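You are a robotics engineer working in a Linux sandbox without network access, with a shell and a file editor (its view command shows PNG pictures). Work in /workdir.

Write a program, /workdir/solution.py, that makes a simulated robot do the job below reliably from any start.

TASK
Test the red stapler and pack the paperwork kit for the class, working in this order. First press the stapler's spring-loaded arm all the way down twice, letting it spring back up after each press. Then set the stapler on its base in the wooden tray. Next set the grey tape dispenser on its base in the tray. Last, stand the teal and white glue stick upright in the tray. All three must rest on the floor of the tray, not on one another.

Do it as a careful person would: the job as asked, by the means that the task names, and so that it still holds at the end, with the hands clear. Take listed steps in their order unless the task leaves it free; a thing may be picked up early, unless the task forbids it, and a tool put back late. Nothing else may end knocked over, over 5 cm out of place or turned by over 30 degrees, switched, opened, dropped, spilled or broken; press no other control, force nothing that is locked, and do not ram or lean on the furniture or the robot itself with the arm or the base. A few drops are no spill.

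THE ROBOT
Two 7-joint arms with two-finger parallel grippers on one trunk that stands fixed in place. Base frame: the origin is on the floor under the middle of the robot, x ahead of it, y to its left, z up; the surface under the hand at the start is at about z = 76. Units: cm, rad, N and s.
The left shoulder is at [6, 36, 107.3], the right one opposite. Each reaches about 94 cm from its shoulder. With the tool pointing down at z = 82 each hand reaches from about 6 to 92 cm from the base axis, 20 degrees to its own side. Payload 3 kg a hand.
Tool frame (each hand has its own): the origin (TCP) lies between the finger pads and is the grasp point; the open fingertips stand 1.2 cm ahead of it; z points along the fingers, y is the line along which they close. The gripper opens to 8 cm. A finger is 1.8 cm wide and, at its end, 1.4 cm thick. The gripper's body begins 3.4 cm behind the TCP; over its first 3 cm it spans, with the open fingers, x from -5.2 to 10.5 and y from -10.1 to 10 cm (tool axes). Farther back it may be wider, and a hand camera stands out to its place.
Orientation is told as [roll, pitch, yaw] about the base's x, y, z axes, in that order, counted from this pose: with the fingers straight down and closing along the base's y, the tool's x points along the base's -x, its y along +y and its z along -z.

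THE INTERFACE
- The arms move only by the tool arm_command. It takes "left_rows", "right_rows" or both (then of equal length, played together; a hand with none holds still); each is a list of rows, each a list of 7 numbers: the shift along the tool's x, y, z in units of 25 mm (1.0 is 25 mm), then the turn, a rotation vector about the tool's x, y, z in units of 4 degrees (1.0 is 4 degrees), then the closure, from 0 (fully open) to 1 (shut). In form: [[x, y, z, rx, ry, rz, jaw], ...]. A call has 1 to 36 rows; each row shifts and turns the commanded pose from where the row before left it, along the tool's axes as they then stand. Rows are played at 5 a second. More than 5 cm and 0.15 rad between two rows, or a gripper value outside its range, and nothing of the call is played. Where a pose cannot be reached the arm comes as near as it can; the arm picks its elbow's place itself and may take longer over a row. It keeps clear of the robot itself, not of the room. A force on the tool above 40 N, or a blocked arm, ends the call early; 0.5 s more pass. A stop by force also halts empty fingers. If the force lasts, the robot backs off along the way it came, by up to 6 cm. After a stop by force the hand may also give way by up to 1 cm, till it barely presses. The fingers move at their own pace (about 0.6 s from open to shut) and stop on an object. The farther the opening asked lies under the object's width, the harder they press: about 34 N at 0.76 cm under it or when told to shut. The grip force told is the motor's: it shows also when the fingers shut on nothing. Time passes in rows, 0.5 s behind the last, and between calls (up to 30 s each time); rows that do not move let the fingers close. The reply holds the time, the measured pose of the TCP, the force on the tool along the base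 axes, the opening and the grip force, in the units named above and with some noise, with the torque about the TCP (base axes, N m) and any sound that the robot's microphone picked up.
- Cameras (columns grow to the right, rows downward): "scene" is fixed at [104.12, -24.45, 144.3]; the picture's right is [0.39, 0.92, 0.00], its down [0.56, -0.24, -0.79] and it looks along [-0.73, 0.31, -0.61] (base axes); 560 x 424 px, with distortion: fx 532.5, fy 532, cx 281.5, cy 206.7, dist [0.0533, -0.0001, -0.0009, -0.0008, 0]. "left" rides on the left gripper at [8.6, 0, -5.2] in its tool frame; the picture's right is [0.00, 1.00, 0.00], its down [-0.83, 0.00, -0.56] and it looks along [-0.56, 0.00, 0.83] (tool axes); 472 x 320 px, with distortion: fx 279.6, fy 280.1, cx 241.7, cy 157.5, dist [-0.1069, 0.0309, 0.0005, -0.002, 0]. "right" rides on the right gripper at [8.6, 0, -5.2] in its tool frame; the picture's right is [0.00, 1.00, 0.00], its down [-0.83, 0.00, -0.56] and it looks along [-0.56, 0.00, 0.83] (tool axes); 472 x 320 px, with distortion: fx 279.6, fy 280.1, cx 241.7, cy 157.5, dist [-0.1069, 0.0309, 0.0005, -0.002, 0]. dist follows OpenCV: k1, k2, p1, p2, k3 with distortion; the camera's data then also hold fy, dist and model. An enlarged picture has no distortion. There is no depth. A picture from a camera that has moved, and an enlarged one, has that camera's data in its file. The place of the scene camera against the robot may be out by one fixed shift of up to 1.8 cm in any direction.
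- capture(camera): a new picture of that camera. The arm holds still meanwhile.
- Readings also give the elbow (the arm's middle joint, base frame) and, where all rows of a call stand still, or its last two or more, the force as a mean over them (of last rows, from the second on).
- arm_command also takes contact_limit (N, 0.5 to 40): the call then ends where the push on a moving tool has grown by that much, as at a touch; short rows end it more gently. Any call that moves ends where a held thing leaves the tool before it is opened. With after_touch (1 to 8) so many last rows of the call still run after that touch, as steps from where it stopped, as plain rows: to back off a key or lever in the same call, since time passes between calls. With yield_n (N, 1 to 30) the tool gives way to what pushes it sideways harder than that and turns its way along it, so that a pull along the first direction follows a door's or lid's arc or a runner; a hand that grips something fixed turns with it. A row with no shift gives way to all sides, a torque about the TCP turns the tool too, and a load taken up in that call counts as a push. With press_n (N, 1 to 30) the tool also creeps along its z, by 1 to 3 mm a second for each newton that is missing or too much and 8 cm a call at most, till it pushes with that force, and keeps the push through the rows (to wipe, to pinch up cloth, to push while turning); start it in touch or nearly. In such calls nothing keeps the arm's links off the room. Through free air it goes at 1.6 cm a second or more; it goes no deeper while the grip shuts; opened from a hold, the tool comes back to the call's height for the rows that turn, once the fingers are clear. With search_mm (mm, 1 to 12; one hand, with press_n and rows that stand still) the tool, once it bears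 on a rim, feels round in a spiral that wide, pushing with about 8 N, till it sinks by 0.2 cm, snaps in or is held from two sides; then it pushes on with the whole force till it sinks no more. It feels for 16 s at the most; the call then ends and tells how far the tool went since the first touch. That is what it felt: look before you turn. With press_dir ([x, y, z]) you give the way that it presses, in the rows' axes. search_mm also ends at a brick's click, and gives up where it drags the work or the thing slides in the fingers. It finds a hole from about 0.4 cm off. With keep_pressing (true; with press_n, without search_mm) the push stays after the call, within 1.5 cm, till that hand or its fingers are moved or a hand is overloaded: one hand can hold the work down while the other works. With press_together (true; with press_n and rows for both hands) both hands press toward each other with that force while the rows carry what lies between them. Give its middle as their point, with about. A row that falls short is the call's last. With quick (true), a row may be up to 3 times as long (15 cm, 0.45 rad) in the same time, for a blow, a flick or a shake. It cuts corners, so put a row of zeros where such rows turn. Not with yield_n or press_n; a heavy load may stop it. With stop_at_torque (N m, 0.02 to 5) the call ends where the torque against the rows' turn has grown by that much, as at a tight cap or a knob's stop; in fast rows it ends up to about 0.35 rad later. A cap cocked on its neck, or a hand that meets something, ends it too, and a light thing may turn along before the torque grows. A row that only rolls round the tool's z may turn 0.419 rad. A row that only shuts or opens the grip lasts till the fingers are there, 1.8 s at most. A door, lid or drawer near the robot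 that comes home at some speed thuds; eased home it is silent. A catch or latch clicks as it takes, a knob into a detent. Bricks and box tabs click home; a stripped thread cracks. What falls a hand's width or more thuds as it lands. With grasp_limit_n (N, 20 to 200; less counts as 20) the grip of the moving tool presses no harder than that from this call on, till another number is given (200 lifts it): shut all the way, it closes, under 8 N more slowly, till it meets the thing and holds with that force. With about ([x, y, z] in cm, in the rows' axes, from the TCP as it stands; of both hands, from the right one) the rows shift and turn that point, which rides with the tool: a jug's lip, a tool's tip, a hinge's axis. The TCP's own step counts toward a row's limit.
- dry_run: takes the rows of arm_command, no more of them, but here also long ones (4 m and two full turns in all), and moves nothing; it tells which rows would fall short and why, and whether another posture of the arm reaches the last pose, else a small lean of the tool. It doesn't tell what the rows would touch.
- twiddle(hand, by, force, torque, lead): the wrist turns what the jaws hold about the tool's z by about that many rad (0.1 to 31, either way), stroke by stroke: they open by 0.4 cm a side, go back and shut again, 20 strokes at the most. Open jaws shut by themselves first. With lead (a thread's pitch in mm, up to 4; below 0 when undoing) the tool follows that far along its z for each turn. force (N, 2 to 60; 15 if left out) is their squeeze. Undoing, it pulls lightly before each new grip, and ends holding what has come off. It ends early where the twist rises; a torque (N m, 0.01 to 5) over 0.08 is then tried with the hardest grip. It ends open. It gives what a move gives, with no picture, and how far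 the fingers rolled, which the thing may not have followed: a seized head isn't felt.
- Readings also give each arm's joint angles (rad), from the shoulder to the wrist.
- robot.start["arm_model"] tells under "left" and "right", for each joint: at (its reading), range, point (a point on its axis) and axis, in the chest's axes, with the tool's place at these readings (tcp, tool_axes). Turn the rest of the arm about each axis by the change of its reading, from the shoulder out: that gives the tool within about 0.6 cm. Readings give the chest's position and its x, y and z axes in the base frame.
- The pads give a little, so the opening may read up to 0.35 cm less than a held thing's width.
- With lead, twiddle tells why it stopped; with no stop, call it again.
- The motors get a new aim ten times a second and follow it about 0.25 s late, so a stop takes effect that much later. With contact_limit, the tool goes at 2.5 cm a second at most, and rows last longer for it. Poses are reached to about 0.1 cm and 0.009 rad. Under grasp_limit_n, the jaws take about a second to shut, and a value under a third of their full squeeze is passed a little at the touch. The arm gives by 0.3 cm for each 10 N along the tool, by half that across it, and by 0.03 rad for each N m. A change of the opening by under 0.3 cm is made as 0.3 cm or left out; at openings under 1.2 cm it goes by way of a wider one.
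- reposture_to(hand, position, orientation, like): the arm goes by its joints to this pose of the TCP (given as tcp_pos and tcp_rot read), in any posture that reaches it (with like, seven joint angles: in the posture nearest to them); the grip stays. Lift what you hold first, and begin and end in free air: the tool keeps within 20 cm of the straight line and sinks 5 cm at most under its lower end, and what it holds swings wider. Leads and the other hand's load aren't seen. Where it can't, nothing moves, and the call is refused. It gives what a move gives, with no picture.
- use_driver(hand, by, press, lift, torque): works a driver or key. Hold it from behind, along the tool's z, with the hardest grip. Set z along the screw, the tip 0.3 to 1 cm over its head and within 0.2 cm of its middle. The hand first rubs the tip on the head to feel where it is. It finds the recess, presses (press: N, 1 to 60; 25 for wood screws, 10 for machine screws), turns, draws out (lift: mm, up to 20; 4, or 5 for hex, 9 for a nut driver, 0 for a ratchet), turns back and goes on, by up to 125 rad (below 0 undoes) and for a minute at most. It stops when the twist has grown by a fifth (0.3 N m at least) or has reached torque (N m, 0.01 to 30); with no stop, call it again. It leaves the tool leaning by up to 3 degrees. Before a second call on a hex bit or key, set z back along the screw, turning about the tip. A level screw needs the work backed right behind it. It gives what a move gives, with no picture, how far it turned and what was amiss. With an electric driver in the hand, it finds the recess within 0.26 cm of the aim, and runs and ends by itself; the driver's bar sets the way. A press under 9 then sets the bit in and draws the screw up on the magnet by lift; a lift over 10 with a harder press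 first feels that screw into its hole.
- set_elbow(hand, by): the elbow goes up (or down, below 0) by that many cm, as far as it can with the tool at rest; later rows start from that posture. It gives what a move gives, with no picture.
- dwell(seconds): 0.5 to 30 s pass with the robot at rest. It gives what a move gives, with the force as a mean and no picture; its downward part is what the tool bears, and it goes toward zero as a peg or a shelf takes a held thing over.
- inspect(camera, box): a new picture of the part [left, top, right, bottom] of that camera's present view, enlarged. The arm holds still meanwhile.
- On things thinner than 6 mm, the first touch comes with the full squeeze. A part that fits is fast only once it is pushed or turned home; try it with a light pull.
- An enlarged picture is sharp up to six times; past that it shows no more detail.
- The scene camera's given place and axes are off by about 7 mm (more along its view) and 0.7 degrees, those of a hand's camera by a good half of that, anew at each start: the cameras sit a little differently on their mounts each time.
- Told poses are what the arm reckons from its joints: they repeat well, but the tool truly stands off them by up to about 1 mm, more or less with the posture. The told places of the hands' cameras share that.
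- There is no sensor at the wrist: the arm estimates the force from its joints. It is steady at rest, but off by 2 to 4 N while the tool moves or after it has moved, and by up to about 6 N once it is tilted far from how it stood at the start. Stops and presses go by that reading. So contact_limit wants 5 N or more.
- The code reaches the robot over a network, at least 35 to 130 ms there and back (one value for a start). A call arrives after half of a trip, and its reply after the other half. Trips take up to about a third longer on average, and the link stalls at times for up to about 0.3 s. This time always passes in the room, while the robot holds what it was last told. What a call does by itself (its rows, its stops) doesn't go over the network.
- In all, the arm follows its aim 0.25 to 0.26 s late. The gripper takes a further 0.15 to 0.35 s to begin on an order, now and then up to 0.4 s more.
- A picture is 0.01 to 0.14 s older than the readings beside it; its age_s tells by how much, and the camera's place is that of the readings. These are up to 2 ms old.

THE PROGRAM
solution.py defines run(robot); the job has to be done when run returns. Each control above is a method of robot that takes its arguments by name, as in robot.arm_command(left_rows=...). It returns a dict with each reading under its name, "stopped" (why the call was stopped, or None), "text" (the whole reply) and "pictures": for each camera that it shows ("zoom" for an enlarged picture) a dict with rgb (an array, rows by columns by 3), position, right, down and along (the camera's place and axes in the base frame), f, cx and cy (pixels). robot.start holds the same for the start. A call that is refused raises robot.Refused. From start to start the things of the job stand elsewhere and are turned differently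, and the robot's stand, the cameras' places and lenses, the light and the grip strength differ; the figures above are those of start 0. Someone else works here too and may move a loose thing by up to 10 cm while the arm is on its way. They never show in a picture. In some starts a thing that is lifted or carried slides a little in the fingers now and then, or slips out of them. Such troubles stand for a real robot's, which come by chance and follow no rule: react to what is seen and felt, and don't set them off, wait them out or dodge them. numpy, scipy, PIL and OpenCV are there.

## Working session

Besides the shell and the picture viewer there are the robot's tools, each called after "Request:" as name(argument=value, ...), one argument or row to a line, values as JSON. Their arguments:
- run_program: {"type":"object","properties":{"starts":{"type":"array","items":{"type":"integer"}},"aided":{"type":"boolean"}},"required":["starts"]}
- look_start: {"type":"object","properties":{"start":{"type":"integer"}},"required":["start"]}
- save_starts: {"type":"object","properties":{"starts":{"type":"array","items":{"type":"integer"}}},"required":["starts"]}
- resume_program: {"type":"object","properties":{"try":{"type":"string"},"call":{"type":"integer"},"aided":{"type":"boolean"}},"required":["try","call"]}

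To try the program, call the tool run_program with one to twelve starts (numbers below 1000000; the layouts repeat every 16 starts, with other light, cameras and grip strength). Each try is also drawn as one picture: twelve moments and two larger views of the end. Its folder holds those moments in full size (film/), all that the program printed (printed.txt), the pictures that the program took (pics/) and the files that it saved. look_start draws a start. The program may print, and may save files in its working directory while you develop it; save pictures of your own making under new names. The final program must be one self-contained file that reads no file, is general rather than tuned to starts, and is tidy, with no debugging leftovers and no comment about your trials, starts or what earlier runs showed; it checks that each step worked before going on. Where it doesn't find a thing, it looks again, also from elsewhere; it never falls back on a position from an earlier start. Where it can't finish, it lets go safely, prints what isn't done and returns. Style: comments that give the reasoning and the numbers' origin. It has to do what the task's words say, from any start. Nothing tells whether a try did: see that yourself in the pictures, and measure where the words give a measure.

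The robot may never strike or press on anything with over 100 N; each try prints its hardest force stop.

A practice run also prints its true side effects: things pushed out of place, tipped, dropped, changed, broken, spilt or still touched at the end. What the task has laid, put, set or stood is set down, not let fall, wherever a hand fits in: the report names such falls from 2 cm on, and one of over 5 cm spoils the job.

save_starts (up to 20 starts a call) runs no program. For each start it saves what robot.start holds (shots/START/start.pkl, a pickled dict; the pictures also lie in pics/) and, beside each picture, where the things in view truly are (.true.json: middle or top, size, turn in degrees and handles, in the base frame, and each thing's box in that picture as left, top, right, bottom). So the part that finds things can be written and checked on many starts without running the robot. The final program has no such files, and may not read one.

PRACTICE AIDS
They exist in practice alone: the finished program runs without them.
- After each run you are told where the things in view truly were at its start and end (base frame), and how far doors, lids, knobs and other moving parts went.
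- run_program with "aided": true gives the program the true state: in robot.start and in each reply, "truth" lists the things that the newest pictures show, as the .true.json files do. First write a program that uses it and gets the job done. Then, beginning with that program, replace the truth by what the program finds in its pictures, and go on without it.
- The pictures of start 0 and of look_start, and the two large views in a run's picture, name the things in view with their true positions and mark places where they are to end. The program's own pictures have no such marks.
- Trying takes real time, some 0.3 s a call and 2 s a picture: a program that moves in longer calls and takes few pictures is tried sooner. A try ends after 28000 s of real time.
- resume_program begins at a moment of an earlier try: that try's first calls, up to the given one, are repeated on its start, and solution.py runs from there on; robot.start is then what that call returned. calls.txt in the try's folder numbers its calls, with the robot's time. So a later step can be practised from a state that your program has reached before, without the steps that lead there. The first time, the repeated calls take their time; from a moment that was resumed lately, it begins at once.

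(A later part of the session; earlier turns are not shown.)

Request:
run_program(
  starts=[114,115,117,118,119,120],
  aided=true,
)

```text
start 114: the program ran to its end; ended at 333 s after 252 calls; force stops 0; side effects: none; picture: runs/019_start114/film.png
truly, at the start (base frame, cm): stapler arm middle [61.4, 29.0, 80.1], turned to -0.0 degrees (shut 0.0, open 9.0); stapler middle [61.5, 29.1, 77.6], turned -130.0 degrees; tray top [54.4, -1.3, 76.6], turned 59.0 degrees; tape dispenser middle [60.4, -25.9, 79.6], turned -111.0 degrees; glue stick middle [87.7, 10.5, 80.8], turned -179.0 degrees; wooden project tray middle [54.4, -1.3, 77.4], turned 59.0 degrees; braided zip pull middle [77.4, -10.1, 76.4], turned 8.0 degrees; braided zip pull middle [77.4, -4.9, 76.4], turned -6.0 degrees; flip lid middle [86.8, -4.9, 80.9], turned to -0.0 degrees (shut 0.0, open 140.0); flip lid middle [88.2, -4.8, 80.9], turned to -0.0 degrees (shut 0.0, open 140.0); pattern handout middle [89.5, 27.7, 76.0], its own corners [[73.8, 36.9, 76.0], [75.6, 16.0, 76.3], [105.2, 18.4, 76.0], [103.4, 39.3, 76.0]], 100% lying open; pale pink bead box middle [86.8, -5.0, 78.4], turned -85.0 degrees; receipt pad middle [79.0, -30.0, 76.4], turned -90.0 degrees; pattern handout middle [87.8, 40.4, 76.0], its own corners [[74.1, 52.3, 76.0], [72.0, 31.4, 76.0], [101.6, 28.6, 76.5], [103.6, 49.5, 76.0]], 100% lying open; flip lid middle [89.5, -4.6, 80.9], turned to -0.0 degrees (shut 0.0, open 140.0); silver bead box middle [88.2, -5.0, 78.4], turned -87.0 degrees
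truly, at the end (base frame, cm): stapler arm middle [48.8, -1.0, 80.7], turned to -0.0 degrees (shut 0.0, open 9.0); stapler middle [48.9, -0.9, 78.2], turned -122.0 degrees; tray top [54.4, -1.4, 76.6], turned 58.0 degrees; tape dispenser middle [56.3, -5.4, 80.2], turned -122.0 degrees; glue stick middle [55.3, 7.9, 81.4], turned -87.0 degrees
truly, parts that move: stapler arm turns from 0 (shut) to 9 (open) degrees: -0 at the start, -0 to 9 on the way, -0 at the end; flip lid turns from 0 (shut) to 140 (open) degrees: -0 at the start, -0 to -0 on the way, -0 at the end; flip lid turns from 0 (shut) to 140 (open) degrees: -0 at the start, -0 to -0 on the way, -0 at the end; flip lid turns from 0 (shut) to 140 (open) degrees: -0 at the start, -0 to -0 on the way, -0 at the end; flip lid turns from 0 (shut) to 140 (open) degrees: -0 at the start, -0 to -0 on the way, -0 at the end; purple lighter key slides from 0 (shut) to 5 (open) mm: -0 at the start, -0 to -0 on the way, -0 at the end; flip lid turns from 0 (shut) to 140 (open) degrees: -0 at the start, -0 to -0 on the way, -0 at the end; flip lid turns from 0 (shut) to 140 (open) degrees: -0 at the start, -0 to -0 on the way, -0 at the end
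72 92.0 Setback: the tape dispenser met something on its way down
132 170.4 Setback: toppled (injected)
161 207.1 Setback: the glue stick is not where it was
192 247.8 Setback: the glue stick is not where it was
252 332.7 Done: the stapler is tested and the kit is packed.

start 115: the program ran to its end; ended at 434 s after 304 calls; force stops 0; side effects: glue tipped; glue stick was let fall 4 cm into its place; picture: runs/019_start115/film.png
truly, at the start (base frame, cm): stapler arm middle [48.9, 12.5, 80.1], turned to -0.0 degrees (shut 0.0, open 9.0); stapler middle [49.0, 12.6, 77.6], turned -114.0 degrees; tray top [50.9, -6.7, 76.6], turned -176.0 degrees; tape dispenser middle [52.5, -29.6, 79.6], turned -68.0 degrees; glue stick middle [66.8, 10.0, 80.8], turned 154.0 degrees; receipt pad middle [74.0, -35.0, 76.4], turned -90.0 degrees; braided zip pull middle [72.4, -15.1, 76.4], turned 8.0 degrees; braided zip pull middle [72.4, -9.9, 76.4], turned -6.0 degrees; wooden project tray middle [50.9, -6.7, 77.4], turned -176.0 degrees; flip lid middle [81.8, -9.9, 80.9], turned to -0.0 degrees (shut 0.0, open 140.0); flip lid middle [83.2, -9.8, 80.9], turned to -0.0 degrees (shut 0.0, open 140.0); bead jar lid middle [69.0, 55.0, 84.4], turned -90.0 degrees; pale pink bead box middle [81.8, -10.0, 78.4], turned -85.0 degrees; flip lid middle [84.5, -9.6, 80.9], turned to -0.0 degrees (shut 0.0, open 140.0); silver bead box middle [83.2, -10.0, 78.4], turned -87.0 degrees; flip lid middle [85.8, -9.7, 80.9], turned to -0.0 degrees (shut 0.0, open 140.0)
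truly, at the end (base frame, cm): stapler arm middle [47.8, -2.2, 80.7], turned to -0.0 degrees (shut 0.0, open 9.0); stapler middle [47.9, -2.2, 78.2], turned -176.0 degrees; tray top [50.9, -6.7, 76.6], turned -176.0 degrees; tape dispenser middle [48.6, -10.6, 80.2], turned -177.0 degrees; glue stick middle [62.3, 6.4, 77.3], turned 128.0 degrees; wooden project tray middle [50.9, -6.7, 77.4], turned -176.0 degrees; braided zip pull middle [72.4, -9.9, 76.4], turned -6.0 degrees; braided zip pull middle [72.4, -15.1, 76.4], turned 8.0 degrees; pale pink bead box middle [81.8, -10.0, 78.4], turned -85.0 degrees; navy thread spool middle [86.8, -1.5, 78.6], turned 38.0 degrees; navy thread spool middle [88.8, 2.2, 78.6], turned -90.0 degrees; teal thread spool middle [90.8, -1.2, 78.6], turned -110.0 degrees; pattern handout middle [84.5, 22.7, 76.0], its own corners [[68.8, 31.9, 76.0], [70.6, 11.0, 76.3], [100.2, 13.4, 76.0], [98.4, 34.3, 76.0]], 100% lying open; turquoise thread spool middle [92.7, 2.3, 78.6], turned -49.0 degrees; lighter middle [96.3, 9.5, 76.6], turned 47.0 degrees; pattern handout middle [82.8, 35.4, 76.0], its own corners [[69.1, 47.3, 76.0], [67.0, 26.4, 76.0], [96.6, 23.6, 76.5], [98.6, 44.5, 76.0]], 100% lying open
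truly, parts that move: stapler arm turns from 0 (shut) to 9 (open) degrees: -0 at the start, -0 to 9 on the way, -0 at the end; flip lid turns from 0 (shut) to 140 (open) degrees: -0 at the start, -0 to -0 on the way, -0 at the end; flip lid turns from 0 (shut) to 140 (open) degrees: -0 at the start, -0 to -0 on the way, -0 at the end; flip lid turns from 0 (shut) to 140 (open) degrees: -0 at the start, -0 to -0 on the way, -0 at the end; flip lid turns from 0 (shut) to 140 (open) degrees: -0 at the start, -0 to -0 on the way, -0 at the end; flip lid turns from 0 (shut) to 140 (open) degrees: -0 at the start, -0 to -0 on the way, -0 at the end
86 122.5 Setback: toppled (injected)
117 163.2 Setback: the hand touched something on its way to the glue stick
148 209.3 Setback: the hand touched something on its way to the glue stick
178 250.3 Setback: the hand touched something on its way to the glue stick
210 299.5 Setback: the hand touched something on its way to the glue stick
240 340.1 Setback: the hand touched something on its way to the glue stick
272 390.7 Setback: the hand touched something on its way to the glue stick
302 432.1 Setback: the hand touched something on its way to the glue stick
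304 434.2 Stopped, as the glue stick gave one setback after another. Not done: set the glue stick in the tray.

start 117: the program ran to its end; ended at 630 s after 421 calls; force stops 0; side effects: glue tipped; picture: runs/019_start117/film.png
truly, at the start (base frame, cm): stapler arm middle [47.8, 28.5, 80.1], turned to -0.0 degrees (shut 0.0, open 9.0); stapler middle [47.9, 28.4, 77.6], turned 133.0 degrees; tray top [50.2, 6.3, 76.6], turned 106.0 degrees; tape dispenser middle [50.2, -19.1, 79.6], turned -108.0 degrees; glue stick middle [65.9, 6.2, 80.8], turned 76.0 degrees; braided zip pull middle [72.4, -10.1, 76.4], turned 8.0 degrees; braided zip pull middle [72.4, -4.9, 76.4], turned -6.0 degrees; flip lid middle [81.8, -4.9, 80.9], turned to -0.0 degrees (shut 0.0, open 140.0); flip lid middle [83.2, -4.8, 80.9], turned to -0.0 degrees (shut 0.0, open 140.0); flip lid middle [84.5, -4.6, 80.9], turned to -0.0 degrees (shut 0.0, open 140.0); pale pink bead box middle [81.8, -5.0, 78.4], turned -85.0 degrees; flip lid middle [85.8, -4.7, 80.9], turned to -0.0 degrees (shut 0.0, open 140.0); silver bead box middle [83.2, -5.0, 78.4], turned -87.0 degrees; peach bead box middle [84.5, -4.8, 78.4], turned -85.0 degrees; wooden project tray middle [50.2, 6.3, 77.4], turned 106.0 degrees; pale pink bead box middle [85.9, -4.8, 78.4], turned -86.0 degrees
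truly, at the end (base frame, cm): stapler arm middle [54.0, 10.5, 80.7], turned to -0.0 degrees (shut 0.0, open 9.0); stapler middle [54.1, 10.3, 78.2], turned 106.0 degrees; tray top [50.2, 6.3, 76.6], turned 106.0 degrees; tape dispenser middle [45.7, 8.0, 80.2], turned -74.0 degrees; glue stick middle [49.8, -20.1, 77.3], turned 89.0 degrees; braided zip pull middle [72.4, -10.1, 76.4], turned 8.0 degrees; receipt pad middle [74.0, -30.0, 76.4], turned -90.0 degrees; braided zip pull middle [72.4, -4.9, 76.4], turned -6.0 degrees; flip lid middle [81.8, -4.9, 80.9], turned to -0.0 degrees (shut 0.0, open 140.0); pale pink bead box middle [81.8, -5.0, 78.4], turned -85.0 degrees; flip lid middle [83.2, -4.8, 80.9], turned to -0.0 degrees (shut 0.0, open 140.0); silver bead box middle [83.2, -5.0, 78.4], turned -87.0 degrees; flip lid middle [84.5, -4.6, 80.9], turned to -0.0 degrees (shut 0.0, open 140.0); peach bead box middle [84.5, -4.8, 78.4], turned -85.0 degrees; wooden project tray middle [50.2, 6.3, 77.4], turned 106.0 degrees; flip lid middle [85.8, -4.7, 80.9], turned to -0.0 degrees (shut 0.0, open 140.0)
truly, parts that move: stapler arm turns from 0 (shut) to 9 (open) degrees: -0 at the start, -0 to 9 on the way, -0 at the end; flip lid turns from 0 (shut) to 140 (open) degrees: -0 at the start, -0 to -0 on the way, -0 at the end; flip lid turns from 0 (shut) to 140 (open) degrees: -0 at the start, -0 to -0 on the way, -0 at the end; flip lid turns from 0 (shut) to 140 (open) degrees: -0 at the start, -0 to -0 on the way, -0 at the end; flip lid turns from 0 (shut) to 140 (open) degrees: -0 at the start, -0 to -0 on the way, -0 at the end; flip lid turns from 0 (shut) to 140 (open) degrees: -0 at the start, -0 to -0 on the way, -0 at the end
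97 128.1 Setback: toppled (injected)
142 190.2 Setback: the glue stick is not in the tray
169 228.2 Setback: the glue stick is not where it was
215 291.8 Setback: the glue stick met something on its way down
265 372.2 Setback: the glue stick met something on its way down
315 452.0 Setback: the glue stick met something on its way down
365 531.1 Setback: the glue stick met something on its way down
415 609.1 Setback: the glue stick met something on its way down
421 629.7 Stopped, as the glue stick gave one setback after another. Not done: set the glue stick in the tray.

start 118: the program ran to its end; ended at 211 s after 148 calls; force stops 0; side effects: none; picture: runs/019_start118/film.png
truly, at the start (base frame, cm): stapler arm middle [57.0, 32.3, 80.1], turned to -0.0 degrees (shut 0.0, open 9.0); stapler middle [56.9, 32.4, 77.6], turned -31.0 degrees; tray top [55.0, -1.9, 76.6], turned 154.0 degrees; tape dispenser middle [51.1, -32.4, 79.6], turned -163.0 degrees; glue stick middle [76.8, 3.1, 80.8], turned 106.0 degrees; braided zip pull middle [77.4, -15.1, 76.4], turned 8.0 degrees; braided zip pull middle [77.4, -9.9, 76.4], turned -6.0 degrees; wooden project tray middle [55.0, -1.9, 77.4], turned 154.0 degrees; flip lid middle [86.8, -9.9, 80.9], turned to -0.0 degrees (shut 0.0, open 140.0); flip lid middle [88.2, -9.8, 80.9], turned to -0.0 degrees (shut 0.0, open 140.0); bead jar lid middle [74.0, 55.0, 84.4], turned -90.0 degrees; receipt pad middle [79.0, -35.0, 76.4], turned -90.0 degrees; pale pink bead box middle [86.8, -10.0, 78.4], turned -85.0 degrees; flip lid middle [89.5, -9.6, 80.9], turned to -0.0 degrees (shut 0.0, open 140.0); silver bead box middle [88.2, -10.0, 78.4], turned -87.0 degrees; flip lid middle [90.8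, -9.7, 80.9], turned to -0.0 degrees (shut 0.0, open 140.0)
truly, at the end (base frame, cm): stapler arm middle [59.5, 0.9, 80.7], turned to -0.0 degrees (shut 0.0, open 9.0); stapler middle [59.4, 1.0, 78.2], turned -26.0 degrees; tray top [55.0, -1.9, 76.6], turned 154.0 degrees; tape dispenser middle [56.0, -6.6, 80.2], turned 154.0 degrees; glue stick middle [49.0, 5.4, 81.4], turned -88.0 degrees; bead jar lid middle [74.0, 55.0, 84.4], turned -90.0 degrees
truly, parts that move: stapler arm turns from 0 (shut) to 9 (open) degrees: -0 at the start, -0 to 9 on the way, -0 at the end; flip lid turns from 0 (shut) to 140 (open) degrees: -0 at the start, -0 to -0 on the way, -0 at the end; flip lid turns from 0 (shut) to 140 (open) degrees: -0 at the start, -0 to -0 on the way, -0 at the end; flip lid turns from 0 (shut) to 140 (open) degrees: -0 at the start, -0 to -0 on the way, -0 at the end; flip lid turns from 0 (shut) to 140 (open) degrees: -0 at the start, -0 to -0 on the way, -0 at the end; flip lid turns from 0 (shut) to 140 (open) degrees: -0 at the start, -0 to -0 on the way, -0 at the end; purple lighter key slides from 0 (shut) to 5 (open) mm: -0 at the start, -0 to -0 on the way, -0 at the end
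90 121.2 Setback: toppled (injected)
148 211.1 Done: the stapler is tested and the kit is packed.

start 119: the program ran to its end; ended at 590 s after 407 calls; force stops 1, the hardest at 40 N; side effects: glue tipped; picture: runs/019_start119/film.png
truly, at the start (base frame, cm): stapler arm middle [53.5, 29.8, 80.1], turned to -0.0 degrees (shut 0.0, open 9.0); stapler middle [53.4, 29.9, 77.6], turned -62.0 degrees; tray top [53.7, 4.0, 76.6], turned 25.0 degrees; tape dispenser middle [44.9, -43.6, 79.7], turned -124.0 degrees; glue stick middle [61.7, -21.0, 80.8], turned 76.0 degrees; wooden project tray middle [53.7, 4.0, 77.4], turned 25.0 degrees; braided zip pull middle [72.4, -20.1, 76.4], turned 8.0 degrees; braided zip pull middle [72.4, -14.9, 76.4], turned -6.0 degrees; bead jar lid middle [69.0, 50.0, 84.4], turned -90.0 degrees; flip lid middle [81.8, -14.9, 80.9], turned to -0.0 degrees (shut 0.0, open 140.0); receipt pad middle [74.0, -40.0, 76.4], turned -90.0 degrees; flip lid middle [83.2, -14.8, 80.9], turned to -0.0 degrees (shut 0.0, open 140.0); flip lid middle [84.5, -14.6, 80.9], turned to -0.0 degrees (shut 0.0, open 140.0); pale pink bead box middle [81.8, -15.0, 78.4], turned -85.0 degrees; bead jar middle [69.0, 50.0, 80.4], turned -90.0 degrees; flip lid middle [85.8, -14.7, 80.9], turned to -0.0 degrees (shut 0.0, open 140.0)
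truly, at the end (base frame, cm): stapler arm middle [54.1, 9.3, 80.7], turned to -0.0 degrees (shut 0.0, open 9.0); stapler middle [54.2, 9.4, 78.2], turned -155.0 degrees; tray top [53.7, 4.0, 76.6], turned 25.0 degrees; tape dispenser middle [57.6, 1.5, 80.2], turned -154.0 degrees; glue stick middle [43.8, -43.9, 77.3], turned 30.0 degrees; bead jar middle [69.0, 50.0, 80.4], turned -90.0 degrees; braided zip pull middle [72.4, -20.1, 76.4], turned 8.0 degrees; receipt pad middle [74.0, -40.0, 76.4], turned -90.0 degrees; braided zip pull middle [72.4, -14.9, 76.4], turned -6.0 degrees; wooden project tray middle [53.7, 4.0, 77.4], turned 25.0 degrees
truly, parts that move: stapler arm turns from 0 (shut) to 9 (open) degrees: -0 at the start, -0 to 9 on the way, -0 at the end; flip lid turns from 0 (shut) to 140 (open) degrees: -0 at the start, -0 to -0 on the way, -0 at the end; flip lid turns from 0 (shut) to 140 (open) degrees: -0 at the start, -0 to -0 on the way, -0 at the end; flip lid turns from 0 (shut) to 140 (open) degrees: -0 at the start, -0 to -0 on the way, -0 at the end; flip lid turns from 0 (shut) to 140 (open) degrees: -0 at the start, -0 to -0 on the way, -0 at the end
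96 127.8 Setback: toppled (injected)
127 169.8 Setback: the glue stick is not where it was
158 211.5 Setback: the glue stick is not where it was
189 256.9 Setback: the glue stick is not where it was
236 323.7 Setback: the glue stick is not in the tray
294 394.5 Setback: the glue stick met something on its way down
347 479.1 Setback: the glue stick met something on its way down
400 566.1 Setback: the glue stick met something on its way down
407 590.4 Stopped, as the glue stick gave one setback after another. Not done: set the glue stick in the tray.

start 120: the program ran to its end; ended at 350 s after 284 calls; force stops 0; side effects: none; picture: runs/019_start120/film.png
truly, at the start (base frame, cm): stapler arm middle [50.9, 32.5, 80.1], turned to -0.0 degrees (shut 0.0, open 9.0); stapler middle [50.9, 32.4, 77.6], turned 77.0 degrees; tray top [59.0, 5.0, 76.6], turned 90.0 degrees; tape dispenser middle [53.6, -23.0, 79.6], turned 103.0 degrees; glue stick middle [82.8, 1.5, 80.8], turned -75.0 degrees; braided zip pull middle [77.4, -10.1, 76.4], turned 8.0 degrees; wooden project tray middle [59.0, 5.0, 77.4], turned 90.0 degrees; braided zip pull middle [77.4, -4.9, 76.4], turned -6.0 degrees; receipt pad middle [79.0, -30.0, 76.4], turned -90.0 degrees; bead jar lid middle [74.0, 60.0, 84.4], turned -90.0 degrees; flip lid middle [86.8, -4.9, 80.9], turned to -0.0 degrees (shut 0.0, open 140.0); flip lid middle [88.2, -4.8, 80.9], turned to -0.0 degrees (shut 0.0, open 140.0); pattern handout middle [89.5, 27.7, 76.0], its own corners [[73.8, 36.9, 76.0], [75.6, 16.0, 76.3], [105.2, 18.4, 76.0], [103.4, 39.3, 76.0]], 100% lying open; pale pink bead box middle [86.8, -5.0, 78.4], turned -85.0 degrees; flip lid middle [89.5, -4.6, 80.9], turned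 to -0.0 degrees (shut 0.0, open 140.0); pattern handout middle [87.8, 40.4, 76.0], its own corners [[74.1, 52.3, 76.0], [72.0, 31.4, 76.0], [101.6, 28.6, 76.5], [103.6, 49.5, 76.0]], 100% lying open
truly, at the end (base frame, cm): stapler arm middle [64.0, 2.3, 80.7], turned to -0.0 degrees (shut 0.0, open 9.0); stapler middle [64.0, 2.2, 78.2], turned 90.0 degrees; tray top [59.0, 5.0, 76.6], turned 90.0 degrees; tape dispenser middle [55.1, 2.3, 80.2], turned 90.0 degrees; glue stick middle [57.1, 13.2, 81.4], turned -73.0 degrees
truly, parts that move: stapler arm turns from 0 (shut) to 9 (open) degrees: -0 at the start, -0 to 9 on the way, -0 at the end; flip lid turns from 0 (shut) to 140 (open) degrees: -0 at the start, -0 to -0 on the way, -0 at the end; flip lid turns from 0 (shut) to 140 (open) degrees: -0 at the start, -0 to -0 on the way, -0 at the end; flip lid turns from 0 (shut) to 140 (open) degrees: -0 at the start, -0 to -0 on the way, -0 at the end; flip lid turns from 0 (shut) to 140 (open) degrees: -0 at the start, -0 to -0 on the way, -0 at the end; flip lid turns from 0 (shut) to 140 (open) degrees: -0 at the start, -0 to -0 on the way, -0 at the end; purple lighter key slides from 0 (shut) to 5 (open) mm: -0 at the start, -0 to -0 on the way, -0 at the end
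16 21.0 Setback: the stapler is not where it was
113 139.3 Setback: toppled (injected)
158 195.0 Setback: the glue stick is not in the tray
214 263.2 Setback: the glue stick is not where it was
284 350.0 Done: the stapler is tested and the kit is packed.
```

```bash
cd /workdir && ls && wc -l src/*.py && cat src/a_head.py src/b_things.py src/c_view.py
```

```text
build.py
dev
old
pics
runs
shots
solution.py
src
start0
summ.py
   77 src/a_head.py
   76 src/b_things.py
  106 src/c_view.py
   86 src/d_mount.py
  199 src/e_find.py
  146 src/f_arms.py
  163 src/g_plan.py
  411 src/h_job.py
 1264 total
"""Test the red stapler, then pack it, the tape dispenser and the glue stick into the wooden tray.

Each thing is found in the hand cameras' pictures by fitting the outline of its coloured part to that
colour's edges. Every step is looked at or felt before the next one begins. A step that went wrong
raises a Setback; the things are then looked for again and the step is planned anew.

Lengths are in cm and angles in rad, in the base frame unless said otherwise.
"""
import contextlib
import copy
import itertools
import math
from collections import namedtuple
from dataclasses import dataclass

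import cv2
import numpy as np
from scipy.optimize import least_squares
from scipy.spatial.transform import Rotation

# ---------------------------------------------------------------- geometry

TABLE = 76.0                                # height of the work top, from the robot's description
UP = np.array([0.0, 0.0, 1.0])
Pose = namedtuple("Pose", "p R")


def turn(vector):
    return cv2.Rodrigues(np.asarray(vector, float))[0]


def wrap(angle):
    return (angle + math.pi) % (2 * math.pi) - math.pi


def apply(pose, points):
    return pose.p + np.asarray(points, float) @ pose.R.T


def compose(a, b):
    return Pose(apply(a, b.p), a.R @ b.R)


def inverse(pose):
    return Pose(-pose.p @ pose.R, pose.R.T)


def standing(x, y, yaw, z=TABLE):
    return Pose(np.array([x, y, z], float), turn([0, 0, yaw]))


def heading(pose):
    return math.atan2(pose.R[1, 0], pose.R[0, 0])


def tilt(pose):
    return math.acos(np.clip(pose.R[2, 2], -1, 1))


def box(xs, ys, zs):
    return np.array(list(itertools.product(xs, ys, zs)), float)


def circle(radius, count=20):
    angles = (np.arange(count) + 0.5) * 2 * math.pi / count
    return radius * np.c_[np.cos(angles), np.sin(angles)]


def extrude(profile, ys):
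    return np.array([[x, y, z] for x, z in profile for y in ys])


def finger(opening, side):
    """One finger in the tool frame: 1.8 by 1.4 cm at its end, twice as thick where it joins the body."""
    tip = box((-0.9, 0.9), (opening / 2, opening / 2 + 1.4), (1.2,))
    root = box((-1.1, 1.1), (opening / 2, opening / 2 + 2.8), (-3.4,))
    return np.vstack([tip, root]) * [1, side, 1]
# ---------------------------------------------------------------- the things
# Their shapes are measured from the things themselves. A thing's frame has its origin in the middle of
# its foot, z up and x along its length.


@dataclass(eq=False)
class Thing:
    name: str
    size: tuple                             # length, width and height of the box that holds it
    colour: str
    coloured: list                          # convex parts that have this colour
    plain: list = ()                        # convex parts that may hide it
    grip: tuple = ()                        # where the TCP takes it
    width: float = 0.0                      # the opening of the fingers that hold it there

    def corners(self):
        length, width, height = self.size
        return box((-length / 2, length / 2), (-width / 2, width / 2), (0, height))


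# The stapler's red cover as rounded cross-sections (x, half width, underside, top), nose first. Its
# underside is arched, so it takes two convex parts. It is gripped over its middle, where it balances.
COVER = [[[x, side * across * half, low + up * (high - low)]
          for across, up in ((0.85, 0), (1, 0.25), (1, 0.65), (0.65, 0.93), (0, 1)) for side in (-1, 1)]
         for x, half, low, high in ((-6.75, 0.8, 4.5, 5.55), (-6.3, 1.45, 4.45, 5.75), (-5.5, 1.7, 4.3, 5.8),
                                    (-2.5, 1.8, 4.15, 5.8), (0.5, 1.75, 3.65, 5.6), (3.5, 1.75, 3.25, 4.95),
                                    (6.75, 1.65, 2.5, 4.25), (7.15, 0.9, 2.9, 3.95))]
STAPLER = Thing("stapler", (15.0, 3.8, 6.0), "red", [np.vstack(COVER[:4]), np.vstack(COVER[3:])],
                grip=(0.0, 0.0, 4.0), width=3.55)
HINGE = np.array([5.9, 0.0, 2.4])           # the arm turns about this point ...
STROKE = math.radians(9)                    # ... by this much, which lays it level,
PRESS_AT, PRESSED_TOP = -4.5, 4.45          # and the cover near the nose then stands this high

# The dispenser is as grey as the cloth, so it is told by its yellow roll and the strip that runs to the
# cutter. Its side walls are gripped near the heavy roll, as low as the gripper's body allows.
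WALL = [(-4.0, 0.0), (-4.0, 3.1), (2.8, 4.9), (7.0, 3.3), (7.4, 0.0)]
AXLE = np.array([2.8, 4.0])
DISPENSER = Thing("tape dispenser", (15.0, 5.8, 7.2), "tape",
                  [extrude(AXLE + circle(3.05, 32), (-1.05, 1.05)), extrude([(-6.6, 5.55), (2.3, 7.0)], (-1.05, 1.05))],
                  [extrude(profile, side * np.array(ys)) for side in (-1, 1)
                   for profile, ys in ((WALL, (1.7, 2.8)), (AXLE + circle(1.4, 12), (1.05, 2.1)))],
                  grip=(1.2, 0.0, 4.15), width=5.8)

# The glue stick is told by its teal cap and gripped 2.4 cm under its top, which leaves 1 cm to the body.
CAP, BARREL = (np.array([[x, y, z] for radius, z in rings for x, y in circle(radius)])
               for rings in (((1.17, 5.85), (1.17, 9.3), (1.0, 9.6)), ((1.13, 0.0), (1.13, 5.85))))
GLUE = Thing("glue stick", (2.4, 2.4, 9.7), "teal", [CAP], [BARREL], grip=(0.0, 0.0, 7.3), width=2.4)
LYING = Pose((TABLE + 1.17) * UP, turn([0, math.pi / 2, 0]))        # fallen over, with the cap toward x

TRAY = Thing("tray", (24.0, 17.0, 2.8), "wood",
             [np.array([[*(corner + np.sign(corner) * [x - 1.2, y - 1.2]), z]
                        for x, y, z in ((12.0, 8.55, 2.5), (11.9, 8.4, 0.1)) for corner in circle(1.2, 16)])])
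BOARD = 0.6                                 # thickness of the tray's floor and walls
FLOOR = TABLE + BOARD
INSIDE = np.array(TRAY.size[:2]) / 2 - BOARD
KIT = (STAPLER, DISPENSER, GLUE)


def displacement(thing, a, b):
    """How far the thing's farthest point lies between two poses; a glue stick's spin doesn't count."""
    points = np.outer((0, thing.size[2]), UP) if thing is GLUE else thing.corners()
    return np.linalg.norm(apply(a, points) - apply(b, points), axis=1).max()


def is_lying(pose):
    return tilt(pose) > 0.7


def within_walls(points, tray, slack):
    return (abs(apply(inverse(tray), points)[..., :2]) < INSIDE + slack).all()


def pressed_down(pose):
    """The pose in which the stapler's cover would show with the arm all the way down."""
    swing = turn([0, -STROKE, 0])
    return compose(pose, Pose(HINGE - swing @ HINGE, swing))
# ---------------------------------------------------------------- pictures
# Colours are told in the plane (log R/G, log G/B), where shade and exposure drop out. For each: its hue
# and the half width of its hue range (degrees), and how far from grey it counts in full.
COLOURS = {"red": (3, 14, 0.75), "tape": (82, 16, 0.3), "wood": (50, 15, 0.42), "teal": (182, 16, 0.6)}


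class View:
    """A hand camera's picture, freed of its lens distortion, with the place it was taken from."""

    def __init__(self, picture, hand, tool, opening):
        self.hand, self.tool, self.opening = hand, tool, opening
        rgb = np.ascontiguousarray(picture["rgb"])
        lens = np.array([[picture["f"], 0, picture["cx"]],
                         [0, picture.get("fy", picture["f"]), picture["cy"]], [0, 0, 1]])
        margin = 16                         # straightening pushes the corners out by about this many pixels
        self.lens = lens + [[0, 0, margin], [0, 0, margin], [0, 0, 0]]
        self.size = (rgb.shape[1] + 2 * margin, rgb.shape[0] + 2 * margin)
        distortion = np.array(picture.get("dist", [0.0] * 5), float)
        u, v = cv2.initUndistortRectifyMap(lens, distortion, None, self.lens, self.size, cv2.CV_32FC1)
        self.rgb = cv2.remap(rgb, u, v, cv2.INTER_LINEAR, borderMode=cv2.BORDER_REPLICATE).astype(np.float32)
        self.inside = ((u >= 0) & (u <= rgb.shape[1] - 1) & (v >= 0) & (v <= rgb.shape[0] - 1)).astype(np.uint8)
        axes = np.array([picture[key] for key in ("right", "down", "along")], float).T
        self.told = Pose(np.array(picture["position"], float), Rotation.from_matrix(axes).as_matrix())
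        self.maps = {}
        white = np.maximum(cv2.blur(self.rgb, (5, 5)).max(axis=(0, 1)), 215)    # it drifts with the exposure
        self.glare = (self.rgb > 0.96 * white)[..., :2].all(2).astype(np.uint8)
        self.remount(np.zeros(6))

    def camera(self, mount):
        """Where the camera is if it sits off its told place by `mount`: a shift and a turn in its own axes."""
        return compose(self.told, Pose(mount[:3], turn(mount[3:])))

    def remount(self, mount):
        self.position, self.axes = self.camera(mount)
        self.valid = self.inside.copy()
        # With the mount still unknown, the fingers may show some 20 pixels off their place.
        for side in (-1, 1):
            self.hide(apply(self.tool, finger(self.opening, side)), 8 if mount.any() else 25)

    def hide(self, points, margin):
        corners = cv2.convexHull(np.clip(self.project(points), -5000, 5000).astype(np.float32)).astype(np.int32)
        cv2.fillPoly(self.valid, [corners], 0)
        cv2.polylines(self.valid, [corners], True, 0, 2 * margin)

    def without(self, solids):
        """The same view with what these solids cover left out."""
        view = copy.copy(self)
        view.valid = self.valid.copy()
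        for points in solids:
            if ((points - self.position) @ self.axes[:, 2]).max() > 0:
                view.hide(points, 3)
        return view

    def colour(self, name):
        """For each pixel, from 0 to 1, how much it has that colour."""
        if not self.maps:
            smooth = cv2.GaussianBlur(self.rgb, (0, 0), 0.8)
            # The 8 keeps the grain of black pixels from looking colourful. The second term undoes the
            # camera's soft clipping near white, which would turn the hue.
            level = np.log(smooth + 8) - np.log(1 - (np.minimum(smooth, 250) / 256) ** 5) / 5
            chroma = level[..., :2] - level[..., 1:]
            # The cloth is grey, so the densest cluster near neutral is the cast of light and camera.
            usable = (smooth.max(2) < 245) & (smooth.min(2) > 25) & (self.valid > 0)
            samples, cast = chroma[usable][::9], np.zeros(2)
            for radius in (0.2, 0.14, 0.1, 0.08):
                near = samples[np.linalg.norm(samples - cast, axis=1) < radius]
                if len(near) > 100:
                    cast = np.median(near, axis=0)
            a, b = np.moveaxis(chroma - cast, 2, 0)
            # Sunlight and glints wash colours out, so less is asked of pixels near white.
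            washed = np.interp(smooth.min(2), (70, 190), (1.0, 0.45))
            for key, (hue, spread, full) in COLOURS.items():
                c, s = math.cos(math.radians(hue)), math.sin(math.radians(hue))
                tint, off = np.maximum(a * c + b * s, 0), abs(b * c - a * s)
                gate = 0.5 + (tint * math.tan(math.radians(spread)) + 0.01 - off) / (0.14 * tint + 0.01)
                amount = 1.4 * tint / (full * washed) - 0.4
                self.maps[key] = (np.clip(gate, 0, 1) * np.clip(amount, 0, 1)).astype(np.float32)
        return self.maps[name]

    def project(self, points, camera=None):
        position, axes = camera or (self.position, self.axes)
        q = (points - position) @ axes
        return q[..., :2] / np.maximum(q[..., 2:], 0.3) * np.diag(self.lens)[:2] + self.lens[:2, 2]

    def on_table(self, pixels, camera):
        rays = np.c_[pixels, np.ones(len(pixels))] @ np.linalg.inv(self.lens).T @ camera.R.T
        return camera.p + rays * ((TABLE - camera.p[2]) / rays[:, 2:])

    def from_above(self, image, z, corner, shape, cell):
        """The image laid on the level plane z (columns along x from `corner`, rows along y), and what is seen."""
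        plane = np.array([[cell, 0, corner[0]], [0, cell, corner[1]], [0, 0, z]]) - np.outer(self.position, UP)
        warp = self.lens @ self.axes.T @ plane
        flags = cv2.INTER_LINEAR | cv2.WARP_INVERSE_MAP
        seen = cv2.warpPerspective(self.valid.astype(np.float32), warp, shape, flags=flags) > 0.99
        seen &= warp[2, 0] * np.arange(shape[0]) + warp[2, 1] * np.arange(shape[1])[:, None] + warp[2, 2] > 1
        return cv2.warpPerspective(image, warp, shape, flags=flags), seen


def sample(image, pixels):
    pixels = pixels.astype(np.float32)
    return cv2.remap(image, pixels[..., 0], pixels[..., 1], cv2.INTER_LINEAR)


def vertex(before, peak, after):
    """Where the parabola through three samples has its top, in samples from the middle one."""
    return np.clip(0.5 * (after - before) / np.maximum(2 * peak - before - after, 1e-9), -0.5, 0.5)
```

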